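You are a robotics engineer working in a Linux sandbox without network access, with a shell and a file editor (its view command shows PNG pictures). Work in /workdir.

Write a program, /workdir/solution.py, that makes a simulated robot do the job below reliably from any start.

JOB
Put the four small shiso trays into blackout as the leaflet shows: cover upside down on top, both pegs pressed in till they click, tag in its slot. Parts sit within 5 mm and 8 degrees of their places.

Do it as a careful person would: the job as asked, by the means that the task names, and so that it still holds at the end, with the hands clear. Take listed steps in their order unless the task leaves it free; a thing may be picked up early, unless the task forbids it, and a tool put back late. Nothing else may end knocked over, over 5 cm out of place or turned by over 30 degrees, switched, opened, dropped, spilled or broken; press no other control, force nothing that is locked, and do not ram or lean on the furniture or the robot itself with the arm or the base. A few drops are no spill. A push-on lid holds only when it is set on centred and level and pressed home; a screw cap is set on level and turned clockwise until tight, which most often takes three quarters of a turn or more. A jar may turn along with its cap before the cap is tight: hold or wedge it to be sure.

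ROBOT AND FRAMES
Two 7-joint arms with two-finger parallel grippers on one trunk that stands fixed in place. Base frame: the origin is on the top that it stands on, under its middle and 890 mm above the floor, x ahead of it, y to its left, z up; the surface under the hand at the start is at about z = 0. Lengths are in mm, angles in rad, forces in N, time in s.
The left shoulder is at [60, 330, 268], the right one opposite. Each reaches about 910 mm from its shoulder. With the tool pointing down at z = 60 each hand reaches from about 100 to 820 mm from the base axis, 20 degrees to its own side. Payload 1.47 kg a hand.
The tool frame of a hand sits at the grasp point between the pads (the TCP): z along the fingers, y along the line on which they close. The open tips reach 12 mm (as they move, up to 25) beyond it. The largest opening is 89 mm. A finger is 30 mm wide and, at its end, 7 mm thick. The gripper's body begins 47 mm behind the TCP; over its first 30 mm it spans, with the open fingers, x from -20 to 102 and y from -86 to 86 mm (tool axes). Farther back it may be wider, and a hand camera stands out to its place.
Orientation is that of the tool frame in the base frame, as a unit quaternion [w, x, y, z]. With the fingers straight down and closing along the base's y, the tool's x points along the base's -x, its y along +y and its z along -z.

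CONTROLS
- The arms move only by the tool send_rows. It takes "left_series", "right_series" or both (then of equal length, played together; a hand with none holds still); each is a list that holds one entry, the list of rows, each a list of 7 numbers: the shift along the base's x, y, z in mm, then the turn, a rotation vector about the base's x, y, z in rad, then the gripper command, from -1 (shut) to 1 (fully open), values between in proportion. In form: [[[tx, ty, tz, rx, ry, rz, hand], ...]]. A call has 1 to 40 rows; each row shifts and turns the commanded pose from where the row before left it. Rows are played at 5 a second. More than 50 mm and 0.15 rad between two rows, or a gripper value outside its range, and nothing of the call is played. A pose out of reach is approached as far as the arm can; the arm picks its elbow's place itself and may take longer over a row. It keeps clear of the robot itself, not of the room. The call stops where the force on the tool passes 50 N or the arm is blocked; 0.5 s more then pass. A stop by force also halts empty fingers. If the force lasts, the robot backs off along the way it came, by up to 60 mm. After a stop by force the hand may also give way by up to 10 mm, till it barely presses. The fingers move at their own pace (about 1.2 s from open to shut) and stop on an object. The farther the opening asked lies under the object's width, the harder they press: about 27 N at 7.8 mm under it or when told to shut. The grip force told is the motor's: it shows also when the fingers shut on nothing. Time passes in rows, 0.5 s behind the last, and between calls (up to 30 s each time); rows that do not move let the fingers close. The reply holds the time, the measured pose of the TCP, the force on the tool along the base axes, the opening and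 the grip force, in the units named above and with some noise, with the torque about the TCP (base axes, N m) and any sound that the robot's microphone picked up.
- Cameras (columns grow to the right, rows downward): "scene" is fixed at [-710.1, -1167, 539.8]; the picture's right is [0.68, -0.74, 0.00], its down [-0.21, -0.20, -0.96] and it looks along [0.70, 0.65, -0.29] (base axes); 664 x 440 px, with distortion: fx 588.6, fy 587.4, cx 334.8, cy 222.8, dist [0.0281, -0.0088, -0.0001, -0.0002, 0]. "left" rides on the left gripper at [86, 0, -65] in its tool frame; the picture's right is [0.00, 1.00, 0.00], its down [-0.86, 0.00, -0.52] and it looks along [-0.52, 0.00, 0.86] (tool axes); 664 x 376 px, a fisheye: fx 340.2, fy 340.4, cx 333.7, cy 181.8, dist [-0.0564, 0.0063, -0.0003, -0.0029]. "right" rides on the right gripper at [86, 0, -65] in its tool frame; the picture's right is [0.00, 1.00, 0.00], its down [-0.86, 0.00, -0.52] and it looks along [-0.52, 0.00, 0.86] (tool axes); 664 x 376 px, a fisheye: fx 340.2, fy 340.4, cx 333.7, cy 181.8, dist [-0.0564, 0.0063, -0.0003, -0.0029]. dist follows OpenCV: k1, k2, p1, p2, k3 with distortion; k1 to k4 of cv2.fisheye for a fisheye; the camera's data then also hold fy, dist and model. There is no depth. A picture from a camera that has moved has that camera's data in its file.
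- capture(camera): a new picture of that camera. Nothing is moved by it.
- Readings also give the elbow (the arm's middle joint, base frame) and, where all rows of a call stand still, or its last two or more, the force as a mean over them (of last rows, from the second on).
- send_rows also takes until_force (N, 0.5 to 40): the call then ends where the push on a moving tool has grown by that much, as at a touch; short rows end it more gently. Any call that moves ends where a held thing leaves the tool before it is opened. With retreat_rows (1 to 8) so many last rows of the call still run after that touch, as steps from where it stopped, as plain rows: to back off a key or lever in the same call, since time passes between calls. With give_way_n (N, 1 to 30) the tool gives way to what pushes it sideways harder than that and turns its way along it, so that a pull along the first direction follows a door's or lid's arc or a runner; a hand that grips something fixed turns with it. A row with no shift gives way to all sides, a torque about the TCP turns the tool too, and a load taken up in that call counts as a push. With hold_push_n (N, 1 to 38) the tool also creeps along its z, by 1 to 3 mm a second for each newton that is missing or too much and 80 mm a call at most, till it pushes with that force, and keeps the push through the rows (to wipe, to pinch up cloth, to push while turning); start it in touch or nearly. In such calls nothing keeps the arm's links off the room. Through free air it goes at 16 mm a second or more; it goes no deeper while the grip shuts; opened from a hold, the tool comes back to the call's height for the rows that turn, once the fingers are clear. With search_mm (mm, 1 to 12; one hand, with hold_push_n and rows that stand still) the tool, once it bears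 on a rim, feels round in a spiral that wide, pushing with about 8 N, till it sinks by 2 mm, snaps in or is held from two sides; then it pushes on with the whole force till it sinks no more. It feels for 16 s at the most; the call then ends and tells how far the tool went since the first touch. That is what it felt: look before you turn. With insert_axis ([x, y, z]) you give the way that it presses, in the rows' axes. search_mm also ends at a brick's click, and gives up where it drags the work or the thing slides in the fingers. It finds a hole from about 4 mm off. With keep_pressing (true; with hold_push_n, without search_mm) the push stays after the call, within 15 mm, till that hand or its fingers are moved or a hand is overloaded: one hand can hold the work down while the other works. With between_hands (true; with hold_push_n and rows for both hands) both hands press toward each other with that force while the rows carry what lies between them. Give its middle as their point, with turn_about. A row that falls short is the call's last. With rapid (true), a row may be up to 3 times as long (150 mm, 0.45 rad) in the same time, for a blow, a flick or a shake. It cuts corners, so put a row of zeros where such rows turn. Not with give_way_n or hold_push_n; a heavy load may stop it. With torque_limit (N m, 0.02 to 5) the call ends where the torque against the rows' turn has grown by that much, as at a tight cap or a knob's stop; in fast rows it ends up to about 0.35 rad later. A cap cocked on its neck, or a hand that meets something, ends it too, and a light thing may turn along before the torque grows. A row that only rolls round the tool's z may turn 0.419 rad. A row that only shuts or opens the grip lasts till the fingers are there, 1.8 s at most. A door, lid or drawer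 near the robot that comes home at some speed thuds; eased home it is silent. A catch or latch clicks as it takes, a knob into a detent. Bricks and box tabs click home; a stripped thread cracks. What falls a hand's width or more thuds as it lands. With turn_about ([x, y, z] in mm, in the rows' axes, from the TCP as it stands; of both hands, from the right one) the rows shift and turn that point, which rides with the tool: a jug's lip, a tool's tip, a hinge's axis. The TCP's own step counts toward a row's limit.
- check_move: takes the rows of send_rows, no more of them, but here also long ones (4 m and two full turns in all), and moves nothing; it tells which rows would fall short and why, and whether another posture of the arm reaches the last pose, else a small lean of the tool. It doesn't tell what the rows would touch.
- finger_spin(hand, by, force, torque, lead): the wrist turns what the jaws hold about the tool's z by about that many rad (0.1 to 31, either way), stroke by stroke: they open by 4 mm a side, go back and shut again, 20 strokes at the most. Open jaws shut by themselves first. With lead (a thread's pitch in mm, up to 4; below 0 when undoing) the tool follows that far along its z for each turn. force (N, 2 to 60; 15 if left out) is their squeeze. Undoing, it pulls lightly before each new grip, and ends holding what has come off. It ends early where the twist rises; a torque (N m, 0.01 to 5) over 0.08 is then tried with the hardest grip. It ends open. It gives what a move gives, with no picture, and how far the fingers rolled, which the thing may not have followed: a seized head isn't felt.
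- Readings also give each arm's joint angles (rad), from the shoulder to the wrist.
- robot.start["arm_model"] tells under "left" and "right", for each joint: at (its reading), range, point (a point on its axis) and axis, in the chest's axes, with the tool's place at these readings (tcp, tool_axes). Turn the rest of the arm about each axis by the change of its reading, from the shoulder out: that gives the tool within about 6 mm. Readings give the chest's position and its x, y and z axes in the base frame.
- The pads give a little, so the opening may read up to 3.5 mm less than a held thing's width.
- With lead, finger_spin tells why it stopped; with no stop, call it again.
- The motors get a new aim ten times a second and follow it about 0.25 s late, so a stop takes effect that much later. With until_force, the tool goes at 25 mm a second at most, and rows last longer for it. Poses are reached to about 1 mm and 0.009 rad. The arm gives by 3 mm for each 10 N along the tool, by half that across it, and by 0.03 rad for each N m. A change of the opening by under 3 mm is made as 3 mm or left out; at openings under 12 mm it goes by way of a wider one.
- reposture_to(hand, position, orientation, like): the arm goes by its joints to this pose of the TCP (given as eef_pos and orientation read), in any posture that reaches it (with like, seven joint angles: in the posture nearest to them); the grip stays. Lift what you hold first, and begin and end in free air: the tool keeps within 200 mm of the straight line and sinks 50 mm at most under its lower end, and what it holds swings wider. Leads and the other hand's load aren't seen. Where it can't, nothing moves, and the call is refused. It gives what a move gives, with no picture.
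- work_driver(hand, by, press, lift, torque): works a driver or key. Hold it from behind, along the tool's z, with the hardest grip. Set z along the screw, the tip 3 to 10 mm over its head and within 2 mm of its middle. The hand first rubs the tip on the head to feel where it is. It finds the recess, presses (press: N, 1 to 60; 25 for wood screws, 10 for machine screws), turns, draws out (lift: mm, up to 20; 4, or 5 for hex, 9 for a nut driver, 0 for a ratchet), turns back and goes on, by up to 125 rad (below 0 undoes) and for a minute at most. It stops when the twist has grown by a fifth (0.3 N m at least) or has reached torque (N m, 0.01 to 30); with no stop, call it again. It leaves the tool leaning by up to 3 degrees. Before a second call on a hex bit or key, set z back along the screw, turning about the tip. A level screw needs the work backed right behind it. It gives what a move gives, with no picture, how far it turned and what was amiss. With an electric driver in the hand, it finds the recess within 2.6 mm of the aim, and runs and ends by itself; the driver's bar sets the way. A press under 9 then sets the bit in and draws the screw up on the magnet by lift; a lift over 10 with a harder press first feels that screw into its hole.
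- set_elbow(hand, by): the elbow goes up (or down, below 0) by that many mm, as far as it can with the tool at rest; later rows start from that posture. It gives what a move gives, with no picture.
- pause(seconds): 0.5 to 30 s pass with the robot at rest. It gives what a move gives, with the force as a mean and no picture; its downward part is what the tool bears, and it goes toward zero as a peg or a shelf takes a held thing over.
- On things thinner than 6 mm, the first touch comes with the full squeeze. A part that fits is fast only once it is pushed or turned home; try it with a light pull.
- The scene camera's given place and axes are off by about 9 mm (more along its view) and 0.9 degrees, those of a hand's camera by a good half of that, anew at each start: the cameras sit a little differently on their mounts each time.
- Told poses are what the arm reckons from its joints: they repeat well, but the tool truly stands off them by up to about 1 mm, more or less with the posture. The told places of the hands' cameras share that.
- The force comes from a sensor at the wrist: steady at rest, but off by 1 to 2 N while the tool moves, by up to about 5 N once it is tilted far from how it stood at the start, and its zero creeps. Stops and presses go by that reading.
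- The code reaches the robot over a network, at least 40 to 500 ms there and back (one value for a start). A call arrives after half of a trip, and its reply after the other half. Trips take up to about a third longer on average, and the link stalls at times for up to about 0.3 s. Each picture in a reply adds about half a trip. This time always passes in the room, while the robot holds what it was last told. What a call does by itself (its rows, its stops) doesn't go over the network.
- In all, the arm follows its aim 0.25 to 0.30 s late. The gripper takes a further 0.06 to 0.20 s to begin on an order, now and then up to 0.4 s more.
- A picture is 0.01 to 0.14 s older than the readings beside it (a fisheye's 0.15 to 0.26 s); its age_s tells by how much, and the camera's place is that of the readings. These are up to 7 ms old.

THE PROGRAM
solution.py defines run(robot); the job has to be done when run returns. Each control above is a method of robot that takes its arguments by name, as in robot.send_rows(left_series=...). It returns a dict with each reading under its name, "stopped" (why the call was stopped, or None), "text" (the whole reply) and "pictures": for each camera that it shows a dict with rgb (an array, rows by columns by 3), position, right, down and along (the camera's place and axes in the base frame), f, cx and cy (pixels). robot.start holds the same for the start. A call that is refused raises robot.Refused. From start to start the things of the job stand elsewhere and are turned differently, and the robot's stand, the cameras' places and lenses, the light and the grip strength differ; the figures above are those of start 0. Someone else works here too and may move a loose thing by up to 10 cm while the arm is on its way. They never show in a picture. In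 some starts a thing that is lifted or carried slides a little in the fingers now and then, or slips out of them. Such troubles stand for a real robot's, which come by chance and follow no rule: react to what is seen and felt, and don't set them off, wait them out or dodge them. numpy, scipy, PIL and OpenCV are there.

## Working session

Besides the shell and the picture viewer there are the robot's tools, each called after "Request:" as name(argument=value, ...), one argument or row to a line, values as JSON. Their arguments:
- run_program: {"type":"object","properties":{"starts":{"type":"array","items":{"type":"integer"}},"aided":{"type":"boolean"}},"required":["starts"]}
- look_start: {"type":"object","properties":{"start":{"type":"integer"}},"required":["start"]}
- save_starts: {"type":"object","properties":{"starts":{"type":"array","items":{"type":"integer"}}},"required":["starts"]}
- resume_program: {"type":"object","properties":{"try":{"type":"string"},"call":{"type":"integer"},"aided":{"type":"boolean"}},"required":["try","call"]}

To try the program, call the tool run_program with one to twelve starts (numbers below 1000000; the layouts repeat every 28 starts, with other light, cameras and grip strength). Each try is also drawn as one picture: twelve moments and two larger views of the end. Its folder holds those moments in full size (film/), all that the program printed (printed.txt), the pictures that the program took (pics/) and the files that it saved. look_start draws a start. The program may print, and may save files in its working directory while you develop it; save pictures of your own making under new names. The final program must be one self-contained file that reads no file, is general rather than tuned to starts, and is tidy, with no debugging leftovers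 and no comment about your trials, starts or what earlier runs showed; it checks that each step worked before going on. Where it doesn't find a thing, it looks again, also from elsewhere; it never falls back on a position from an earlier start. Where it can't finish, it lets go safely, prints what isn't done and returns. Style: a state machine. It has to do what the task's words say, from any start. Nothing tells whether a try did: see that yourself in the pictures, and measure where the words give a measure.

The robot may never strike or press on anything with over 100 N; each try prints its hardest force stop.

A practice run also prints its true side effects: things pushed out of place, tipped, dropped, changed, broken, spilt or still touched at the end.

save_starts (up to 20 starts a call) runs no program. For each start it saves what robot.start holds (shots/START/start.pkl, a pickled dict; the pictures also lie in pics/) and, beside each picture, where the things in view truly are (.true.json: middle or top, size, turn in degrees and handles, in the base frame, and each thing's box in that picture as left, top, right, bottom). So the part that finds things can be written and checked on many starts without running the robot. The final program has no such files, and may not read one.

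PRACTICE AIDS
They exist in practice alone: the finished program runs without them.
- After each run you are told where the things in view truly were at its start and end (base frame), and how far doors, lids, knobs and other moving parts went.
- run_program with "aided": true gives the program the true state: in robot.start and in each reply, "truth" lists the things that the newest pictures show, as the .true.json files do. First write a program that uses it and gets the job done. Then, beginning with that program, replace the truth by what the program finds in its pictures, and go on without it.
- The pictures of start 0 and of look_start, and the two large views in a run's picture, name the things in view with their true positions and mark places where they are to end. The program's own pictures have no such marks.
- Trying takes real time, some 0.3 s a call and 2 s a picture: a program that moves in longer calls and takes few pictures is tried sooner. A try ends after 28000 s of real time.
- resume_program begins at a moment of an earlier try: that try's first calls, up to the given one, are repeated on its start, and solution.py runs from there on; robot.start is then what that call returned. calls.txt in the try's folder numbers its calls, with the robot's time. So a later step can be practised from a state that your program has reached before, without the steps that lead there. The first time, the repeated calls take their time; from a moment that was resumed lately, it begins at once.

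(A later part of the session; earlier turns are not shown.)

```bash
cd /workdir; sed 's/stopped in row.*got F/STOP F/; s/ q \[.*//; s/ M \[[^]]*\]//' runs/022_start3/printed.txt | cut -c1-200 | grep -v "watering tray .331.0, -180.0"
```

```text
down False right 217.5 [341.0, -320.0, 67.3] None F [0.0, -0.4, 0.1] w 45.9 0.1
squeeze right 219.4 [340.4, -319.8, 67.5] None F [0.6, -0.3, 0.0] w 25.9 28.1
   TRUE square cover tray [340.0, -180.0, 68.0] -90.0 180 [48.0, 88.0]
down False right 235.3 [339.3, -39.6, 67.7] None F [0.0, 0.1, -0.1] w 45.6 0.0
squeeze right 237.3 [339.8, -39.5, 68.1] None F [0.4, 0.0, 0.1] w 25.9 28.5
   TRUE square cover tray [340.0, -180.0, 68.0] -90.0 180 [48.0, 88.0]
right (1.0471975511965976, 0.0, -1, 0.0)
grip right 256.7 [190.7, 112.7, 59.4] None F [0.2, -0.1, 0.1] w 17.6 27.9
   TRUE rim peg [339.0, -314.0, 124.0] -150.0 0 [106.0, 143.0]
   TRUE rim peg [187.0, 55.0, 29.0] -90.0 0 [11.0, 47.0]
press 4 True [ 0.3   0.   10.83] right 272.6 [340.3, -318.0, 95.0] STOP F [0.8, -0.1, -2.0] w 17.6 27.3
press 8 True [0.4  0.1  5.33] right 275.1 [340.4, -317.9, 89.5] STOP F [0.0, 0.3, 1.0] w 17.6 28.3
press 11 True [0.7  0.1  4.83] right 276.9 [340.7, -317.9, 89.0] STOP F [-0.1, 0.3, 2.1] w 17.6 27.7
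press 14 True [0.7  0.1  0.03] right 279.5 [340.7, -317.9, 84.2] STOP F [-0.2, -0.3, 0.7] w 17.6 28.8
press 17 True [ 0.4   0.2  -0.17] right 281.5 [340.4, -317.8, 84.0] STOP F [0.0, -0.2, 1.1] w 17.6 28.2
press 20 True [ 0.3   0.2  -4.07] right 284.1 [340.3, -317.8, 80.1] STOP F [-0.9, -0.3, 1.4] w 17.3 28.0
press 24 False [ 1.    0.2  -4.17] right 286.2 [341.0, -317.8, 80.0] None F [-9.0, -1.2, 19.0] w 17.3 28.2
press 28 False [ 1.7  -0.2  -6.37] right 288.4 [341.7, -318.2, 77.8] None F [-9.7, -2.8, 31.1] w 17.3 28.5
   TRUE rim peg [342.0, -314.0, 53.0] -150.0 0 [35.0, 71.0]
   TRUE rim peg [187.0, 55.0, 29.0] -90.0 0 [11.0, 47.0]
   TRUE square cover tray [341.0, -181.0, 69.0] -90.0 179 [47.0, 90.0]
   TRUE square watering tray [332.0, -180.0, 29.0] -90.0 1 [7.0, 50.0]
Traceback (most recent call last):
  File "solution.py", line 929, in run
    peg(link,s,P,0,1); peg(link,s,P,1,-1); tag(link,s,P)
    ~~~^^^^^^^^^^^^^^
  File "solution.py", line 903, in peg
    a.grip(32); a.move(path[6]); snap(link,a.side,f'p{n}4'); tshow(link,'peg','cover','watering'); s.pegs[n]=s.hole(end)
                ~~~~~~^^^^^^^^^
  File "solution.py", line 463, in move
    miss = self.check_arrival(poses[-1])
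  File "solution.py", line 457, in check_arrival
    raise Unreachable(f"the {self.side} hand fell short by {miss[0]:.0f} mm")
<run_path>.Unreachable: the right hand fell short by 15 mm
```

```bash
cd /workdir; wc -l src/* tools/*; cat src/a_head.py
```

```text
  120 src/a_head.py
  354 src/b_arm.py
  115 src/c_parts.py
  205 src/f_plans.py
   59 tools/ba.py
   42 tools/base.py
   93 tools/base2.py
   22 tools/cam.py
   19 tools/cm.py
   44 tools/dev.py
   53 tools/exp_base.py
   56 tools/exp_job.py
   19 tools/g.py
   37 tools/kin0.py
   16 tools/leaf.py
   14 tools/m1.py
    3 tools/mk.sh
   15 tools/mont.py
   14 tools/off.py
   12 tools/summ.py
 1312 total
"""Blackout set: four shiso trays into the watering tray, the cover upside down on top,
two pegs pressed home and the crop tag in its slot.

Lengths are in mm and angles in rad. A pose is a pair (position, rotation matrix) in the base frame.
"""
import itertools

import cv2
import numpy as np
from scipy.optimize import least_squares
from scipy.spatial.transform import Rotation

DEG = np.pi / 180
X, Y, Z = np.eye(3)
DOWN = np.diag([-1.0, 1.0, -1.0])
SIDES = ("left", "right")


class Trouble(Exception):
    """A step did not work; the state machine decides how to go on."""


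class Unreachable(Trouble):
    """No clear way was found for a move."""


class Slipped(Trouble):
    """A held thing left the fingers."""


# ---------------------------------------------------------------- geometry

def vec(*values):
    return np.array(values, float)


def unit(v):
    return v / np.linalg.norm(v, axis=-1, keepdims=True)


def turn(rotvec):
    return Rotation.from_rotvec(rotvec).as_matrix()


def rotvec(matrix):
    return Rotation.from_matrix(matrix).as_rotvec()


def heading(angle):
    return vec(np.cos(angle), np.sin(angle), 0)


def bearing(v):
    return np.arctan2(v[1], v[0])


def wrap(angle, period=2 * np.pi):
    return (angle + period / 2) % period - period / 2


def tool_axes(along, closing):
    """Tool orientation whose fingers point `along` and close along `closing`."""
    z = unit(along)
    y = unit(closing - z * (closing @ z))
    return np.column_stack([np.cross(y, z), y, z])


def pointing_down(yaw):
    return turn(Z * yaw) @ DOWN


def compose(a, b):
    return a[0] + a[1] @ b[0], a[1] @ b[1]


def inverse(a):
    return -a[1].T @ a[0], a[1].T


def shifted(pose, offset):
    return pose[0] + offset, pose[1]


def backed(pose, distance):
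    """A tool pose drawn back along the fingers."""
    return pose[0] - pose[1][:, 2] * distance, pose[1]


def at_height(pose, z):
    return vec(pose[0][0], pose[0][1], z), pose[1]


def level(position, yaw):
    return np.array(position, float), turn(Z * yaw)


def yaw_of(pose):
    return bearing(pose[1][:, 0])


def pieces(a, b, step, angle):
    """How many even steps lead from one pose to the other."""
    return int(np.ceil(max(1, np.linalg.norm(b[0] - a[0]) / step, np.linalg.norm(rotvec(b[1] @ a[1].T)) / angle)))


class Box:
    """An obstacle: a box with rounded edges."""

    def __init__(self, centre, size, axes=np.eye(3), radius=0.0):
        self.centre, self.axes, self.radius = np.asarray(centre, float), axes, radius
        self.half = np.maximum(np.asarray(size, float) / 2 - radius, 0)

    def distance(self, points):
        d = np.abs((points - self.centre) @ self.axes) - self.half
        return np.linalg.norm(np.maximum(d, 0), axis=-1) + np.minimum(d.max(-1), 0) - self.radius


def upright_box(xy, size, z0, z1, yaw=0.0, radius=0.0):
    return Box([xy[0], xy[1], (z0 + z1) / 2], [size[0], size[1], z1 - z0], turn(Z * yaw), radius)
```

```bash
cd /workdir; cat src/b_arm.py
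```

```text
# ---------------------------------------------------------------- the robot

FULL_OPENING = 89.0
NO_LOAD = np.zeros((0, 4))
ROBOT_STAND = [Box([0, 0, 40], [130, 130, 140], radius=30), Box([-45, 0, 70], [190, 80, 50]),
               Box([-100, 0, 440], [50, 50, 800], turn(Y * -14 * DEG), 25)]


def tip_length(opening):
    """How far the finger tips stand beyond the TCP."""
    return float(np.interp(opening, [0, 16, 30, 50, 70, 89], [24.6, 25.2, 25, 23, 19, 12.5]))


def hand_spheres(opening):
    """The gripper as rows of (x, y, z, radius) in the tool frame."""
    tip, gap = tip_length(opening), opening / 2
    knuckle = np.interp(opening, [0, 40, 89], [47, 62, 77]), np.interp(opening, [0, 40, 89], [-46, -50, -68])
    rows = []
    for s in (-1, 1):
        rows += [(x, s * (gap + 3.5), tip - z, 3.5) for x in np.linspace(-12, 12, 5) for z in (3.5, 9)]
        rows += [(x, s * (gap + 6.5), tip - z, 6.5) for x in (-9, 0, 9) for z in (17, 27, 37)]
        rows += [(x, s * (gap + 12), tip - 48, 10) for x in (-7, 7)]
        rows += [(0, s * knuckle[0], knuckle[1], 11), (0, s * (knuckle[0] + gap + 14) / 2, (knuckle[1] + tip - 48) / 2, 10)]
        rows += [(0, s * 33, -68, 26), (0, s * 24, -100, 33), (0, s * 14, -130, 38)]
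    rows += [(0, 0, -68, 26), (0, 0, -170, 42), (0, 42, -165, 15), (-42, 0, -92, 21), (-42, 0, -112, 21),
             (90, 0, -79, 23), (60, 0, -103, 13)]
    return np.array(rows, float)


class Chain:
    """Kinematics of one arm; postures come as arrays of shape (n, 7)."""

    def __init__(self, start, side):
        model = start["arm_model"][side]
        chest = np.array(start["chest position"], float)
        self.at = np.array(model["at"])
        self.low, self.high = np.array(model["range"]).T
        self.points = np.array(model["point"]) + chest
        self.axes = unit(np.array(model["axis"]))
        self.tcp = np.array(model["tcp"]) + chest
        self.tool = Rotation.from_matrix(np.array(model["tool_axes"]).T).as_matrix()
        self.skew = np.array([np.cross(np.eye(3), a) for a in self.axes])
        self.skew2 = self.skew @ self.skew
        self.base = self.points[0]

    def forward(self, q):
        """TCP, tool axes, joint axes and joint points."""
        n = len(q)
        rot, shift = np.tile(np.eye(3), (n, 1, 1)), np.zeros((n, 3))
        axes, points = np.empty((n, 7, 3)), np.empty((n, 7, 3))
        sin, ver = np.sin(q - self.at), 1 - np.cos(q - self.at)
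        for i in range(7):
            axes[:, i], points[:, i] = rot @ self.axes[i], rot @ self.points[i] + shift
            rot = rot @ (np.eye(3) + sin[:, i, None, None] * self.skew[i] + ver[:, i, None, None] * self.skew2[i])
            shift = points[:, i] - rot @ self.points[i]
        return rot @ self.tcp + shift, rot @ self.tool, axes, points

    def pose(self, q):
        tcp, tool, _, _ = self.forward(q[None])
        return tcp[0], tool[0]

    def step(self, q, position, rotation, damping):
        """The smallest joint step toward a pose, and the error left before it."""
        tcp, tool, axes, points = self.forward(q)
        spin = Rotation.from_matrix(rotation @ tool.transpose(0, 2, 1)).as_rotvec()
        error = np.hstack([(position - tcp) / 300, spin])
        jt = np.concatenate([np.cross(axes, tcp[:, None] - points) / 300, axes], 2)
        dq = (jt @ np.linalg.solve(jt.transpose(0, 2, 1) @ jt + damping * np.eye(6), error[..., None]))[..., 0]
        return dq / np.maximum(1, np.abs(dq).max(1) / 0.5)[:, None], np.linalg.norm(error, axis=1)

    def agility(self, q):
        """How far postures are from a singular one."""
        tcp, _, axes, points = self.forward(q)
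        return np.linalg.svd(np.concatenate([np.cross(axes, tcp[:, None] - points) / 300, axes], 2), compute_uv=False)[:, -1]

    def solve(self, position, rotation, rng):
        """Postures for n poses, each from a random guess, and which of them reach their pose."""
        q = rng.uniform(self.low * 0.85, self.high * 0.85, (len(position), 7))
        q[:, 1] *= 0.6
        q[:, 2] *= 0.5
        q[:, 3] = rng.uniform(1.0, 2.8, len(q))
        for _ in range(36):
            dq, error = self.step(q, position, rotation, 1e-3)
            q = np.clip(q + dq, self.low + 0.14, self.high - 0.12)
        return q, error < 2e-3

    def track(self, q, positions, rotations):
        """Follows paths of shape (steps, n, ...) as the controller does; gives the postures and which paths hold."""
        trace, good = [q], np.ones(len(q), bool)
        for position, rotation in zip(positions, rotations):
            for _ in range(3):
                dq, error = self.step(q, position, rotation, 1e-5)
                q = q + dq
            good &= (error < 6e-3) & (np.abs(q - trace[-1]).max(1) < 0.6)
            trace.append(q)
        return np.array(trace), good

    def slack(self, q):
        return np.minimum(q - self.low, self.high - q).min(-1)

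    def spheres(self, q, in_hand):
        """Centres (n, m, 3) and radii of the arm: 4 for the column, 4 upper arm, 5 forearm, 2 wrist, then `in_hand`."""
        tcp, tool, axes, p = self.forward(q)
        fore = unit(p[:, 4] - p[:, 3] - axes[:, 4] * ((p[:, 4] - p[:, 3]) * axes[:, 4]).sum(1, keepdims=True))
        crook = p[:, 3] + 60 * fore
        parts = [p[:, 0] - Z * h for h in (220, 150, 80, 0)]
        parts += [p[:, 1] + (p[:, 2] - p[:, 1]) * f for f in (0.25, 0.5, 0.75)] + [p[:, 3]]
        parts += [crook + (p[:, 4] - crook) * f for f in (0.2, 0.4, 0.6, 0.8, 1.0)]
        parts += [p[:, 6] - tool[:, :, 2] * h for h in (55, 100)]
        radii = [56, 52, 56, 72, 72, 62, 56, 72, 60, 48, 46, 54, 58, 48, 48]
        hand = tcp[:, None] + in_hand[:, :3] @ tool.transpose(0, 2, 1)
        return np.concatenate([np.stack(parts, 1), hand], 1), np.r_[radii, in_hand[:, 3]]


def sphere_gap(a, radii_a, b, radii_b):
    """Least gap between two sets of spheres, for each posture."""
    square = (a * a).sum(-1)[..., :, None] + (b * b).sum(-1)[..., None, :] - 2 * a @ b.swapaxes(-1, -2)
    return (np.sqrt(np.maximum(square, 0)) - radii_a[:, None] - radii_b).min((-1, -2))


class Link:
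    """The connection to the robot, with its newest readings."""

    def __init__(self, robot):
        self.robot, self.readings = robot, robot.start
        self.rng = np.random.default_rng(0)
        self.arms = {side: Arm(self, side) for side in SIDES}

    def call(self, name, **arguments):
        try:
            self.readings = getattr(self.robot, name)(**arguments)
        except self.robot.Refused as refusal:
            raise Unreachable(str(refusal)) from None
        return self.readings

    def send(self, rows, force=None):
        """Plays the rows of one hand or both ({side: rows}); tells whether a push of `force` ended them."""
        settings = {"until_force": force} if force else {}
        for first in range(0, len(next(iter(rows.values()))), 40):
            series = {f"{side}_series": [some[first:first + 40]] for side, some in rows.items()}
            stopped = self.call("send_rows", **series, **settings)["stopped"]
            if stopped and "left the tool" in stopped:
                raise Slipped(stopped)
            if stopped and not force:
                raise Trouble(stopped)
            if stopped:
                return True
        return False

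    def rest(self, seconds=0.5):
        self.call("pause", seconds=seconds)


class Plan:
    """One way for an arm to follow a path: its postures on the way, and what that costs."""

    def __init__(self, arm, choice, path, postures, marks, cost):
        self.arm, self.choice, self.path, self.cost = arm, choice, path, cost
        self.postures, self.marks = postures, marks
        self.entry, self.exit = postures[0], postures[-1]

    def carries(self, load, first, last, obstacles, beside):
        """Whether a load (spheres in the tool frame) stays clear between two poses of the path."""
        postures = self.postures[self.marks[first]:self.marks[last] + 1]
        return self.arm.clearance(postures, obstacles, np.vstack([hand_spheres(20), load]), beside).min() > 0


class Arm:
    """One arm: readings, collision-checked planning and moves."""

    def __init__(self, link, side):
        self.link, self.side = link, side
        self.outward = 1 if side == "left" else -1
        self.chain = Chain(link.robot.start, side)
        self.asked = FULL_OPENING
        self.load = NO_LOAD
        self.home = None

    def read(self, name):
        return np.array(self.link.readings[f"{self.side}_{name}"], float)

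    @property
    def pose(self):
        return self.read("eef_pos"), Rotation.from_quat(np.roll(self.read("orientation"), -1)).as_matrix()

    @property
    def posture(self):
        return self.read("joint angles")

    @property
    def opening(self):
        return float(self.read("gripper_width"))

    @property
    def force(self):
        return self.read("wrist_force")

    @property
    def other(self):
        return self.link.arms[SIDES[1 - SIDES.index(self.side)]]

    def shape(self):
        return np.vstack([hand_spheres(self.opening), self.load])

    def body(self, posture=None, shape=None):
        """The larger spheres of the arm, as it stands or in another posture."""
        posture, shape = self.posture if posture is None else posture, self.shape() if shape is None else shape
        centres, radii = self.chain.spheres(posture[None], shape[shape[:, 3] > 9])
        return centres[0], radii

    def parked(self):
        return self.body(self.home, hand_spheres(FULL_OPENING))

    def column(self):
        centres, radii = self.body()
        return centres[:4], radii[:4]

    def clearance(self, q, obstacles, shape, beside):
        """Room to spare for each posture, with the other arm's spheres `beside`; links are asked more room than fingers."""
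        centres, radii = self.chain.spheres(q, shape)
        moving, padded = centres[:, 4:], radii[4:] + np.clip(radii[4:] - 10, 0, 30) * 0.4
        room = (moving[..., 2] - padded).min(1) + 1.0
        for box in obstacles + ROBOT_STAND:
            room = np.minimum(room, (box.distance(moving) - padded).min(1))
        coarse = np.flatnonzero(radii > 9)
        ends = coarse[coarse >= 13]
        room = np.minimum(room, sphere_gap(centres[:, ends], radii[ends], centres[:, :8], radii[:8]) + 4)
        room = np.minimum(room, sphere_gap(centres[:, 10:13], radii[10:13], centres[:, :4], radii[:4]) + 10)
        hand = coarse[coarse >= 15]
        room = np.minimum(room, sphere_gap(centres[:, hand], radii[hand], centres[:, 8:12], radii[8:12]) + 4)
        return np.minimum(room, sphere_gap(centres[:, coarse], radii[coarse], *beside) - 15)

    def plans(self, options, obstacles, opening, beside=None, guesses=12, start=None):
        """Ways to follow one of the options (choice, poses, penalty), cheapest first.

        All options have as many poses. With `start`, they begin in that posture."""
        if not options:
            return []
        beside = self.other.parked() if beside is None else beside
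        ways = [[np.array([o[1][k][j] for o in options]) for j in (0, 1)] for k in range(len(options[0][1]))]
        positions, rotations, marks = [ways[0][0]], [ways[0][1]], [0]
        for (p0, r0), (p1, r1) in zip(ways, ways[1:]):
            spin = rotvec(r1 @ r0.transpose(0, 2, 1))
            count = int(np.ceil(max(np.linalg.norm(p1 - p0, axis=1).max() / 45, np.linalg.norm(spin, axis=1).max() / 0.2, 1)))
            for f in np.arange(1, count + 1) / count:
                positions.append(p0 + (p1 - p0) * f)
                rotations.append(turn(spin * f) @ r0)
            marks.append(marks[-1] + count)
        positions, rotations = np.array(positions), np.array(rotations)
        reach = np.linalg.norm(positions - 247 * rotations[..., 2] - self.chain.base, axis=-1)
        index = np.flatnonzero((reach.max(0) < 730) & (reach.min(0) > 170))
        if not len(index):
            return []
        if start is None:
            index = np.repeat(index, guesses)
            q, solved = self.chain.solve(positions[0, index], rotations[0, index], self.link.rng)
            index, q = index[solved], q[solved]
        else:
            q = np.tile(start, (len(index), 1))
        if not len(index):
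            return []
        trace, good = self.chain.track(q, positions[1:, index], rotations[1:, index])
        ahead = trace if start is None else trace[1:]
        slack = self.chain.slack(ahead).min(0)
        good &= (slack > (0.07 if start is None else 0.02)) & (trace[..., 3].min(0) > 0.4)
        elbow = np.min([self.chain.forward(q)[3][:, 3, 2] for q in trace[::3]], 0)
        cost = (np.array([options[i][2] for i in index]) + 4 * np.maximum(0, 0.35 - slack) + np.maximum(0, 520 - elbow) / 150
                + 0.12 * np.linalg.norm(trace[0] - self.posture, axis=1) + 0.15 * np.abs(trace[..., 4]).max(0)
                + 0.15 * np.abs(trace[..., 2]).max(0) + 2 * np.maximum(0, 0.9 - trace[..., 3].min(0))
                + 0.3 * np.abs(np.diff(trace, axis=0)).max((0, 2), initial=0))
        keep, room, shape = np.flatnonzero(good), np.full(len(index), np.inf), hand_spheres(opening)
        for k in sorted(range(len(ahead)), key=lambda k: positions[k - len(ahead), :, 2].mean()):
            if len(keep):
                room[keep] = np.minimum(room[keep], self.clearance(ahead[k, keep], obstacles, shape, beside))
                keep = keep[room[keep] > 0]
        cost += np.maximum(0, 6 - room) / 6
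        if len(keep):
            cost[keep] += 25 * np.maximum(0, 0.14 - np.min([self.chain.agility(q[keep]) for q in trace[::2]], 0))
        return [Plan(self, *options[index[k]][:2], trace[:, k], marks, cost[k]) for k in keep[np.argsort(cost[keep])]]

    def route(self, here, goal, obstacles, shape, beside):
        """Postures that lead by straight joint moves to the goal, clear of the obstacles, or None."""
        least = min(12.0, *(self.clearance(np.array([here, goal]), obstacles, shape, beside) - 3))

        def free(a, b):
            steps = np.linspace(a, b, 3 + int(np.abs(b - a).max() / 0.05))[1:-1]
            return self.clearance(steps, obstacles, shape, beside).min() > least

        if free(here, goal):
            return [goal]
        rng = self.link.rng
        for spread in (0.3, 0.6, 1.0):
            vias = here + (goal - here) * rng.uniform(0.1, 0.9, (80, 1)) + rng.normal(0, spread, (80, 7))
            vias = np.clip(vias, self.chain.low + 0.15, self.chain.high - 0.15)
            vias = vias[(self.clearance(vias, obstacles, shape, beside) > 25) & (self.chain.forward(vias)[0][:, 2] < 700)]
            length = np.linalg.norm(vias - here, axis=1) + np.linalg.norm(vias - goal, axis=1)
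            for via in vias[np.argsort(length)[:25]]:
                if free(here, via) and free(via, goal):
                    return [via, goal]
        return None

    def reposture(self, goal, obstacles, stride=1.6):
        """Goes to a posture by the joints, in pieces short enough to keep to the checked route."""
        if np.abs(goal - self.posture).max() < 0.02:
            return
        stations = self.route(self.posture, goal, obstacles, self.shape(), self.other.body())
        if stations is None:
            raise Unreachable(f"no free route for the {self.side} arm")
        for station in stations:
            here = self.posture
            for q in np.linspace(here, station, 2 + int(np.abs(station - here).max() / stride))[1:]:
                position, rotation = self.chain.pose(q)
                orientation = np.roll(Rotation.from_matrix(rotation).as_quat(), 1)
                stopped = self.link.call("reposture_to", hand=self.side, position=position.tolist(),
                                         orientation=orientation.tolist(), like=q.tolist())["stopped"]
                if stopped:
                    raise (Slipped if "left the tool" in stopped else Trouble)(stopped)

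    def row(self, a, b, count=1):
        """The row that, played `count` times, leads from one pose to the other."""
        return [*((b[0] - a[0]) / count).tolist(), *(rotvec(b[1] @ a[1].T) / count).tolist(), self.asked / FULL_OPENING * 2 - 1]

    def rows(self, poses, step, angle):
        rows = []
        for a, b in zip([self.pose, *poses], poses):
            count = pieces(a, b, step, angle)
            rows += [self.row(a, b, count)] * count
        return rows

    def still(self, count):
        return [[0.0] * 6 + [self.asked / FULL_OPENING * 2 - 1]] * count

    def check_arrival(self, pose):
        miss = np.linalg.norm(self.pose[0] - pose[0]), np.linalg.norm(rotvec(self.pose[1] @ pose[1].T))
        if miss[0] > 8 or miss[1] > 0.08:
            raise Unreachable(f"the {self.side} hand fell short by {miss[0]:.0f} mm")
        return miss

    def move(self, *poses, step=40.0, angle=0.14, exact=False):
        """Follows the poses in straight lines and checks that the tool arrived."""
        self.link.send({self.side: self.rows(poses, step, angle) + self.still(2)})
        miss = self.check_arrival(poses[-1])
        if exact and (miss[0] > 0.4 or miss[1] > 0.006):
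            self.link.send({self.side: self.rows(poses[-1:], step, angle) + self.still(2)})

    def feel(self, target, force, step=3.0):
        """Moves toward a pose till the push has grown by `force`; tells whether it touched."""
        return self.link.send({self.side: self.rows([target], step, 0.05) + self.still(1)}, force)

    def grip(self, opening):
        self.asked = float(np.clip(opening, 0, FULL_OPENING))
        self.link.send({self.side: self.still(3)})
        return self.opening
```

```bash
cd /workdir; cat src/c_parts.py src/f_plans.py
```

```text
# ---------------------------------------------------------------- the parts
# Watering tray ("tray") and cover: origin in the middle of the rim plane, z out of the open side,
# ears along y; the tray's slot lies toward +x. Small tray ("pot"): origin under its middle.
# Peg: origin under the head, z toward the head's top. Tag: origin at the stem's end, x across the plate.

BOARD_TOP = 8.0
TRAY_DEPTH, EAR_END, EAR_WIDTH, EAR_THICK, HOLE, SLOT = 40.0, 147.0, 25.5, 6.0, 134.0, 131.0
SEATS = {"orange": (1, -1), "blue": (1, 1), "purple": (-1, -1), "pink": (-1, 1)}
SEAT_OFFSET, SEAT_DEPTH = 54.8, 34.0
PIVOT = vec(0, HOLE, -EAR_THICK / 2)
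KNOB_WIDTH, HEAD_WIDTH, HEAD_LENGTH, SHANK_LENGTH, STEM_LENGTH = 18.0, 18.0, 18.0, 18.0, 22.5
TURNED_OVER = (np.zeros(3), np.diag([-1.0, 1.0, -1.0]))

COVER_SPHERES = np.array([(x, y, -20, 22) for x in np.linspace(-98, 98, 6) for y in np.linspace(-98, 98, 6)]
                         + [(0, HOLE, -3, 13), (0, -HOLE, -3, 13)])
POT_SPHERES = np.array([(x, y, 20, 20) for x in (-35, 0, 35) for y in (-35, 0, 35)], float)
PEG_SPHERES = np.array([(0, 0, -12, 6.0)])
TAG_SPHERES = np.array([(0, 0, 5, 5), (0, -14, 36, 10), (0, 14, 36, 10)], float)


def placed(spheres, pose):
    return np.column_stack([spheres[:, :3] @ pose[1].T + pose[0], spheres[:, 3]])


def spun(pose, angle):
    """The pose turned about its own z."""
    return pose[0], pose[1] @ turn(Z * angle)


def fingers_at(tip, along, closing, width):
    """The tool pose that has the finger tips at a point when they are `width` apart."""
    return tip - along * tip_length(width), tool_axes(along, closing)


def ear_grasp(angle, sign, reach=8.0):
    """Across the round ear at +y, off the middle of the pads so that the cover can turn from 35 to -90 degrees.

    At 0 the fingers point along the ear; at positive angles the wrist is on the open side."""
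    along, across = -Y * np.cos(angle) - Z * np.sin(angle), Z * np.cos(angle) - Y * np.sin(angle)
    return fingers_at(PIVOT + along * reach + across * 6, along, X * sign, EAR_WIDTH)


def knob_grasp(tilt, sign):
    along = -Z * np.cos(tilt) - X * np.sin(tilt)
    return fingers_at(Z * 56 + along * (8 - 10 * np.sin(tilt)), along, Y * sign, KNOB_WIDTH)


def peg_grasp(tilt, sign):
    """Across the head with the wrist leaning toward +x; from 30 degrees on it clears a top under a lying peg."""
    along, across = -Z * np.cos(tilt) - X * np.sin(tilt), X * np.cos(tilt) - Z * np.sin(tilt)
    corner = [np.interp(tilt / DEG, [0, 30, 45], values) for values in ([-11, -7.7, -7.7], [0, 0, 0], [5, 10, 14])]
    return fingers_at(corner + across * 15, along, Y * sign, HEAD_WIDTH)


def peg_press(tilt, sign):
    """Shut fingers on the head's top."""
    along, across = -Z * np.cos(tilt) - X * np.sin(tilt), X * np.cos(tilt) - Z * np.sin(tilt)
    return fingers_at(Z * HEAD_LENGTH + (across * -15 if tilt else X * 3), along, Y * sign, 0)


def tag_grasp(tilt, sign):
    along = -Z * np.cos(tilt) - Y * np.sin(tilt)
    return fingers_at(Z * 44 + along * (9 - 8 * abs(np.sin(tilt))), along, X * sign, 3)


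def raised(pivot, facing, angle):
    """The cover held at `pivot`, turned by `angle` from open side up; half way its open side looks toward `facing`."""
    ear = -facing * np.cos(angle) + Z * np.sin(angle)
    normal = facing * np.sin(angle) + Z * np.cos(angle)
    axes = np.column_stack([np.cross(ear, normal), ear, normal])
    return pivot - axes @ PIVOT, axes


def stands(pose):
    return pose[1][2, 2] > 0.85


class Scene:
    """Where things were last seen, and where they belong."""

    def __init__(self):
        self.board = self.tray = self.cover = self.tag = None
        self.pots, self.pegs, self.fixed = {}, [], []

    def floor(self, point, margin=0.0):
        """Height of the top under a point."""
        inside = np.abs((point - self.board[0]) @ self.board[1])[:2] < vec(160, 460) + margin
        return BOARD_TOP if inside.all() else 0.0

    def seat(self, colour):
        return compose(self.tray, level([*vec(*SEATS[colour]) * SEAT_OFFSET, -SEAT_DEPTH], 0))

    def lid(self):
        return compose(self.tray, TURNED_OVER)

    def hole(self, end):
        """The pose of a peg that is home; its x points away from the tray."""
        return compose(self.tray, level([0, end * HOLE, EAR_THICK], end * 90 * DEG))

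    def slot(self):
        return compose(self.tray, level([SLOT, 0, -STEM_LENGTH], 0))

    def obstacles(self, *without):
        """Boxes for all things but the named ones: "tray", "cover", "tag", a colour or a peg's number."""
        shapes = [("board", self.board, [((0, 0, -4), (320, 920, 8), 0)]), ("tag", self.tag, [((0, 0, 36), (4, 46, 28), 0)])]
        for name, pose in (("tray", self.tray), ("cover", self.cover)):
            shapes.append((name, pose, [((0, 0, -6), (240, 240, 12), 3), ((0, 0, -20), (216, 216, 40), 6)]))
            shapes.append((name + " ears", pose, [((0, 0, -3), (25, 292, 6), 0)]))
        shapes += [(colour, pose, [((0, 0, 22), (107, 107, 44), 8), ((0, 0, 50), (18, 18, 26), 4)]) for colour, pose in self.pots.items()]
        shapes += [(k, pose, [((0, 0, 9), (18, 18, 18), 5), ((0, 0, -9), (8, 8, 18), 3)]) for k, pose in enumerate(self.pegs)]
        return self.fixed + [Box(pose[0] + pose[1] @ centre, size, pose[1], radius)
                             for name, pose, boxes in shapes if pose is not None and name not in without
                             for centre, size, radius in boxes]


# ---------------------------------------------------------------- planning the steps
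# The choice of each option is a function that gives its path for the scene as last seen.

EARS = ("tray ears", "cover ears")
CARRY_HEIGHT = 100.0
# Pinched by an ear, the cover turns in the fingers under its weight: friction holds it between these two angles.
DROOP, HANGING = 64 * DEG, 97 * DEG
COVER_HANG, TRIP_OVERLAP = EAR_END + HOLE, 5.0
RAISED, TRIPPED = 6, 11


def option(path_of, penalty, *arguments):
    def choice():
        return path_of(*arguments)
    choice.arguments = arguments
    return choice, choice(), penalty


def pick_and_place(start, goal, grasp, lift, detour=0.0):
    """Tool poses: ready, grasp, lifted, on the way, over the goal, at the goal, withdrawn."""
    first, last = compose(start, grasp), compose(goal, grasp)
    up, over = (shifted(tool, Z * max(lift - part[0][2], 45)) for tool, part in ((first, start), (last, goal)))
    middle = (up[0] + over[0]) / 2 + X * detour, turn(rotvec(over[1] @ up[1].T) / 2) @ up[1]
    return [shifted(first, Z * 65), first, up, middle, over, last, shifted(last, Z * 65)]


def between(a, b, fraction):
    return a[0] + (b[0] - a[0]) * fraction, turn(rotvec(b[1] @ a[1].T) * fraction) @ a[1]


def raising(cover, tilt, lean):
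    """Stations (cover, grasp angle) on which its +y ear is lifted round the other one till it hangs.

    The fingers start `tilt` off upright, leaning away from the cover, and end leaning by `lean` toward its open side."""
    up = cover[1][2, 2] > 0
    foot = cover[0] + cover[1] @ (vec(0, -158, -TRAY_DEPTH) if up else vec(0, -EAR_END, 0))
    chord = cover[0] + cover[1] @ PIVOT - foot
    out, slope = unit(chord * [1, 1, 0]), np.arcsin(unit(chord)[2])
    sense, droop = (1, DROOP) if up else (-1, np.pi - HANGING)
    stations = [(cover, sense * (90 * DEG - tilt))]
    for fraction, rise in ((0.35, 0), (0.7, 0), (1, 0), (1, 1)):
        angle = slope + (droop - slope) * fraction
        pivot = foot + (out * np.cos(angle) + Z * np.sin(angle)) * np.interp(fraction, [0, 1], [np.linalg.norm(chord), COVER_HANG + 12])
        pivot[2] = max(foot[2], BOARD_TOP) + COVER_HANG + 25 if rise else pivot[2]
        stations.append((raised(pivot, -out * sense, angle if up else np.pi - angle), sense * (90 * DEG - tilt - angle)))
    return stations + [(raised(pivot, -out * sense, HANGING), hanging_grasp(lean))]


def hanging_grasp(lean):
    return lean + 90 * DEG - HANGING


def laying(tray, end, lean, tilt):
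    """Stations on which the hanging cover trips over the end of one ear of the tray and comes down toward `end`."""
    facing = tray[1][:, 1] * end
    trip, stations = tray[0] - facing * EAR_END, []
    for angle, back in zip(vec(83, 83, 68, 52, 36, 22, 10, 0) * DEG, (22, 0, 0, 0, 0, 0, 0, 0)):
        length = COVER_HANG - np.interp(angle / DEG, [20, 60], [0, TRIP_OVERLAP])
        pivot = trip + (facing * np.cos(angle) + Z * np.sin(angle)) * length + (Z * np.cos(angle) - facing * np.sin(angle)) * EAR_THICK / 2
        grasp = np.interp(angle / DEG, [0, 83], [tilt - 90 * DEG, hanging_grasp(lean)])
        stations.append((raised(pivot - facing * back, facing, np.pi - angle), grasp))
    return stations


def swing_between(a, b, long_way):
    swing = wrap(bearing(b[1][:, 2]) - bearing(a[1][:, 2]))
    return swing - 2 * np.pi * np.sign(swing) * long_way


def carrying(first, last, long_way, bends, height):
    """Stations between two hanging ones, with the cover's lower end at `height`.

    `bends` has two rows (x, y, turn) by which the way leaves the straight one."""
    (a, angle), (b, _) = first, last
    swing = swing_between(a, b, long_way)
    return [((vec(*(a[0] + (b[0] - a[0]) * f)[:2] + bend[:2], height + EAR_END), turn(Z * (swing * f + bend[2])) @ a[1]), angle)
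            for f, bend in zip((0, 1 / 3, 2 / 3, 1), np.pad(bends, ((1, 1), (0, 0))))]


def cheapest(plans, count=6):
    return list(itertools.islice(plans, count))


class Planner:
    """Finds clear paths for each step."""

    def __init__(self, link, scene):
        self.link, self.scene = link, scene
        self.arms = list(link.arms.values())

    def either_arm(self, options, obstacles, opening, guesses=8):
        return sorted((p for arm in self.arms for p in arm.plans(options, obstacles, opening, guesses=guesses)), key=lambda p: p.cost)

    def transfers(self, options, part, spheres, obstacles, opening):
        """The best ways to carry a part along paths from `pick_and_place`."""
        return cheapest(p for p in self.either_arm(options, obstacles, opening)
                        if p.carries(placed(spheres, compose(inverse(p.path[1]), part)), 2, 4, obstacles, p.arm.other.parked()))

    def pot(self, colour):
        scene = self.scene

        def path(azimuth, tilt, sign, quarter, detour):
            grasp = compose(level([0, 0, 0], azimuth), knob_grasp(tilt, sign))
            return pick_and_place(scene.pots[colour], spun(scene.seat(colour), quarter), grasp, CARRY_HEIGHT, detour)

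        twist = yaw_of(scene.pots[colour]) - yaw_of(scene.tray)
        quarters = [q for q in np.arange(4) * 90 * DEG if abs(wrap(q - twist)) < 130 * DEG]
        for tilts, detours in (([0], [0]), ([0, 25 * DEG], [0, 110])):
            options = [option(path, tilt + detour / 400 + 0.2 * abs(wrap(quarter - twist)), azimuth, tilt, sign, quarter, detour)
                       for azimuth in np.arange(0, 360, 30) * DEG for tilt in tilts for sign in ((1, -1) if tilt else (1,))
                       for quarter in quarters for detour in detours]
            plans = self.transfers(options, scene.pots[colour], POT_SPHERES, scene.obstacles(colour), 44)
            if plans and plans[0].cost < 1.6:
                break
        return plans

    def cover(self, rounds=8):
        """Ways to raise the cover by an ear till it hangs, carry it over and lay it down the other way up."""
        scene, rng = self.scene, self.link.rng
        obstacles, hindrances = scene.obstacles(*EARS, "cover"), scene.obstacles("cover", "cover ears") + ROBOT_STAND
        tilts = (55 * DEG, 65 * DEG) if scene.cover[1][2, 2] > 0 else (0, 25 * DEG)

        def stations(lean, half, tilt, end, last_tilt, long_way, bends, height):
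            rise, fall = raising(spun(scene.cover, half), tilt, lean), laying(scene.tray, end, lean, last_tilt)
            return rise + carrying(rise[-1], fall[0], long_way, bends, height) + fall

        def tools(some, sign):
            poses = [compose(pose, ear_grasp(angle, sign)) for pose, angle in some]
            return [shifted(poses[0], Z * 60), *poses, shifted(poses[-1], Z * 65)]

        def path(sign, *way):
            return tools(stations(*way), sign)

        def free(poses):
            spheres = np.vstack([placed(COVER_SPHERES, between(a, b, f)) for a, b in zip(poses, poses[1:]) for f in np.linspace(0, 1, 5)])
            return all((box.distance(spheres[:, :3]) > spheres[:, 3]).all() for box in hindrances)

        ends = []
        for arm, sign, lean in itertools.product(self.arms, (1, -1), (-20 * DEG, 5 * DEG, 30 * DEG)):
            rises = [((half, tilt), tools(raising(spun(scene.cover, half), tilt, lean), sign)[:-1], 0) for half in (0, np.pi) for tilt in tilts]
            rises = {p.choice for p in arm.plans(rises, obstacles, 40, guesses=20)}
            falls = [((end, tilt), tools(laying(scene.tray, end, lean, tilt), sign)[1:], 0) for end in (1, -1) for tilt in (0, 25 * DEG) if rises]
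            ends += [(arm, sign, lean, *rise, *fall) for fall in {p.choice for p in arm.plans(falls, obstacles, 40, guesses=20)} for rise in rises]
        plans = []
        for attempt in range(rounds if ends else 0):
            bends = (rng.normal(0, 1, (2, 3)) * vec(70, 50, 0.4) + vec(30, 0, 0)) * (attempt % 4 > 0)
            options = {arm: [] for arm in self.arms}
            for (arm, sign, *way), long_way in itertools.product(ends, (False, True)):
                for height in (40, 100):
                    poses = [pose for pose, _ in stations(*way, long_way, bends, height)[RAISED - 1:TRIPPED]]
                    swing = abs(swing_between(poses[0], poses[-1], long_way))
                    if swing < 4.8 and free(poses[:-1]):
                        length = sum(np.linalg.norm(a[0] - b[0]) for a, b in zip(poses, poses[1:]))
                        penalty = swing / 5 + length / 800 + (way[2] - tilts[0] + way[4]) * 1.2
                        options[arm].append(option(path, penalty, sign, *way, long_way, bends, height))
                        break
            for arm in self.arms:
                plans += cheapest(filter(self.clear_of_arms, arm.plans(options[arm], obstacles, 40)), 2)
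            if plans and min(p.cost for p in plans) < 2.8 + 0.15 * attempt:
                break
        return sorted(plans, key=lambda p: p.cost)

    def clear_of_arms(self, plan):
        """Whether the hanging cover keeps away from both arms."""
        sign, lean = plan.choice.arguments[:2]
        return plan.carries(placed(COVER_SPHERES, inverse(ear_grasp(hanging_grasp(lean), sign))), RAISED, TRIPPED, [], plan.arm.other.parked())

    def peg(self, number, end):
        """Ways to stand a peg in a hole."""
        scene = self.scene

        def path(azimuth, tilt, sign, swing):
            goal = shifted(spun(scene.hole(end), swing), Z * 4)
            return pick_and_place(spun(scene.pegs[number], azimuth), goal, peg_grasp(tilt, sign), 125)

        if stands(scene.pegs[number]):
            grips = [(azimuth * DEG, tilt * DEG, tilt / 30) for azimuth in range(0, 360, 30) for tilt in (0, 22, 45)]
        else:
            grips = [(0, 45 * DEG, 0), (0, 32 * DEG, 0)]
        options = [option(path, penalty + abs(swing) / 60, azimuth, tilt, sign, swing * DEG)
                   for azimuth, tilt, penalty in grips for sign in (1, -1) for swing in ((0, -25, 25, -50, 50) if tilt else (0,))]
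        return self.transfers(options, scene.pegs[number], PEG_SPHERES, scene.obstacles(number, *EARS), 32)

    def press(self, number, end):
        scene = self.scene

        def path(azimuth, tilt, sign):
            tool = compose(spun(scene.hole(end), azimuth), peg_press(tilt, sign))
            return [shifted(tool, Z * 60), tool]

        options = [option(path, tilt / 20, azimuth * DEG, tilt * DEG, sign)
                   for azimuth in range(-90, 91, 30) for tilt in (0, 20) for sign in (1, -1)]
        return cheapest(self.either_arm(options, scene.obstacles(number), 0))

    def tag(self):
        scene = self.scene

        def path(tilt, sign, half, detour):
            return pick_and_place(scene.tag, spun(scene.slot(), half), tag_grasp(tilt, sign), 105, detour)

        options = [option(path, abs(tilt) / 40 + detour / 400, tilt * DEG, sign, half, detour)
                   for tilt in (0, -20, 20, -40, 40) for sign in (1, -1) for half in (0, np.pi) for detour in (0, 110)]
        return self.transfers(options, scene.tag, TAG_SPHERES, scene.obstacles("tag"), 20)
```

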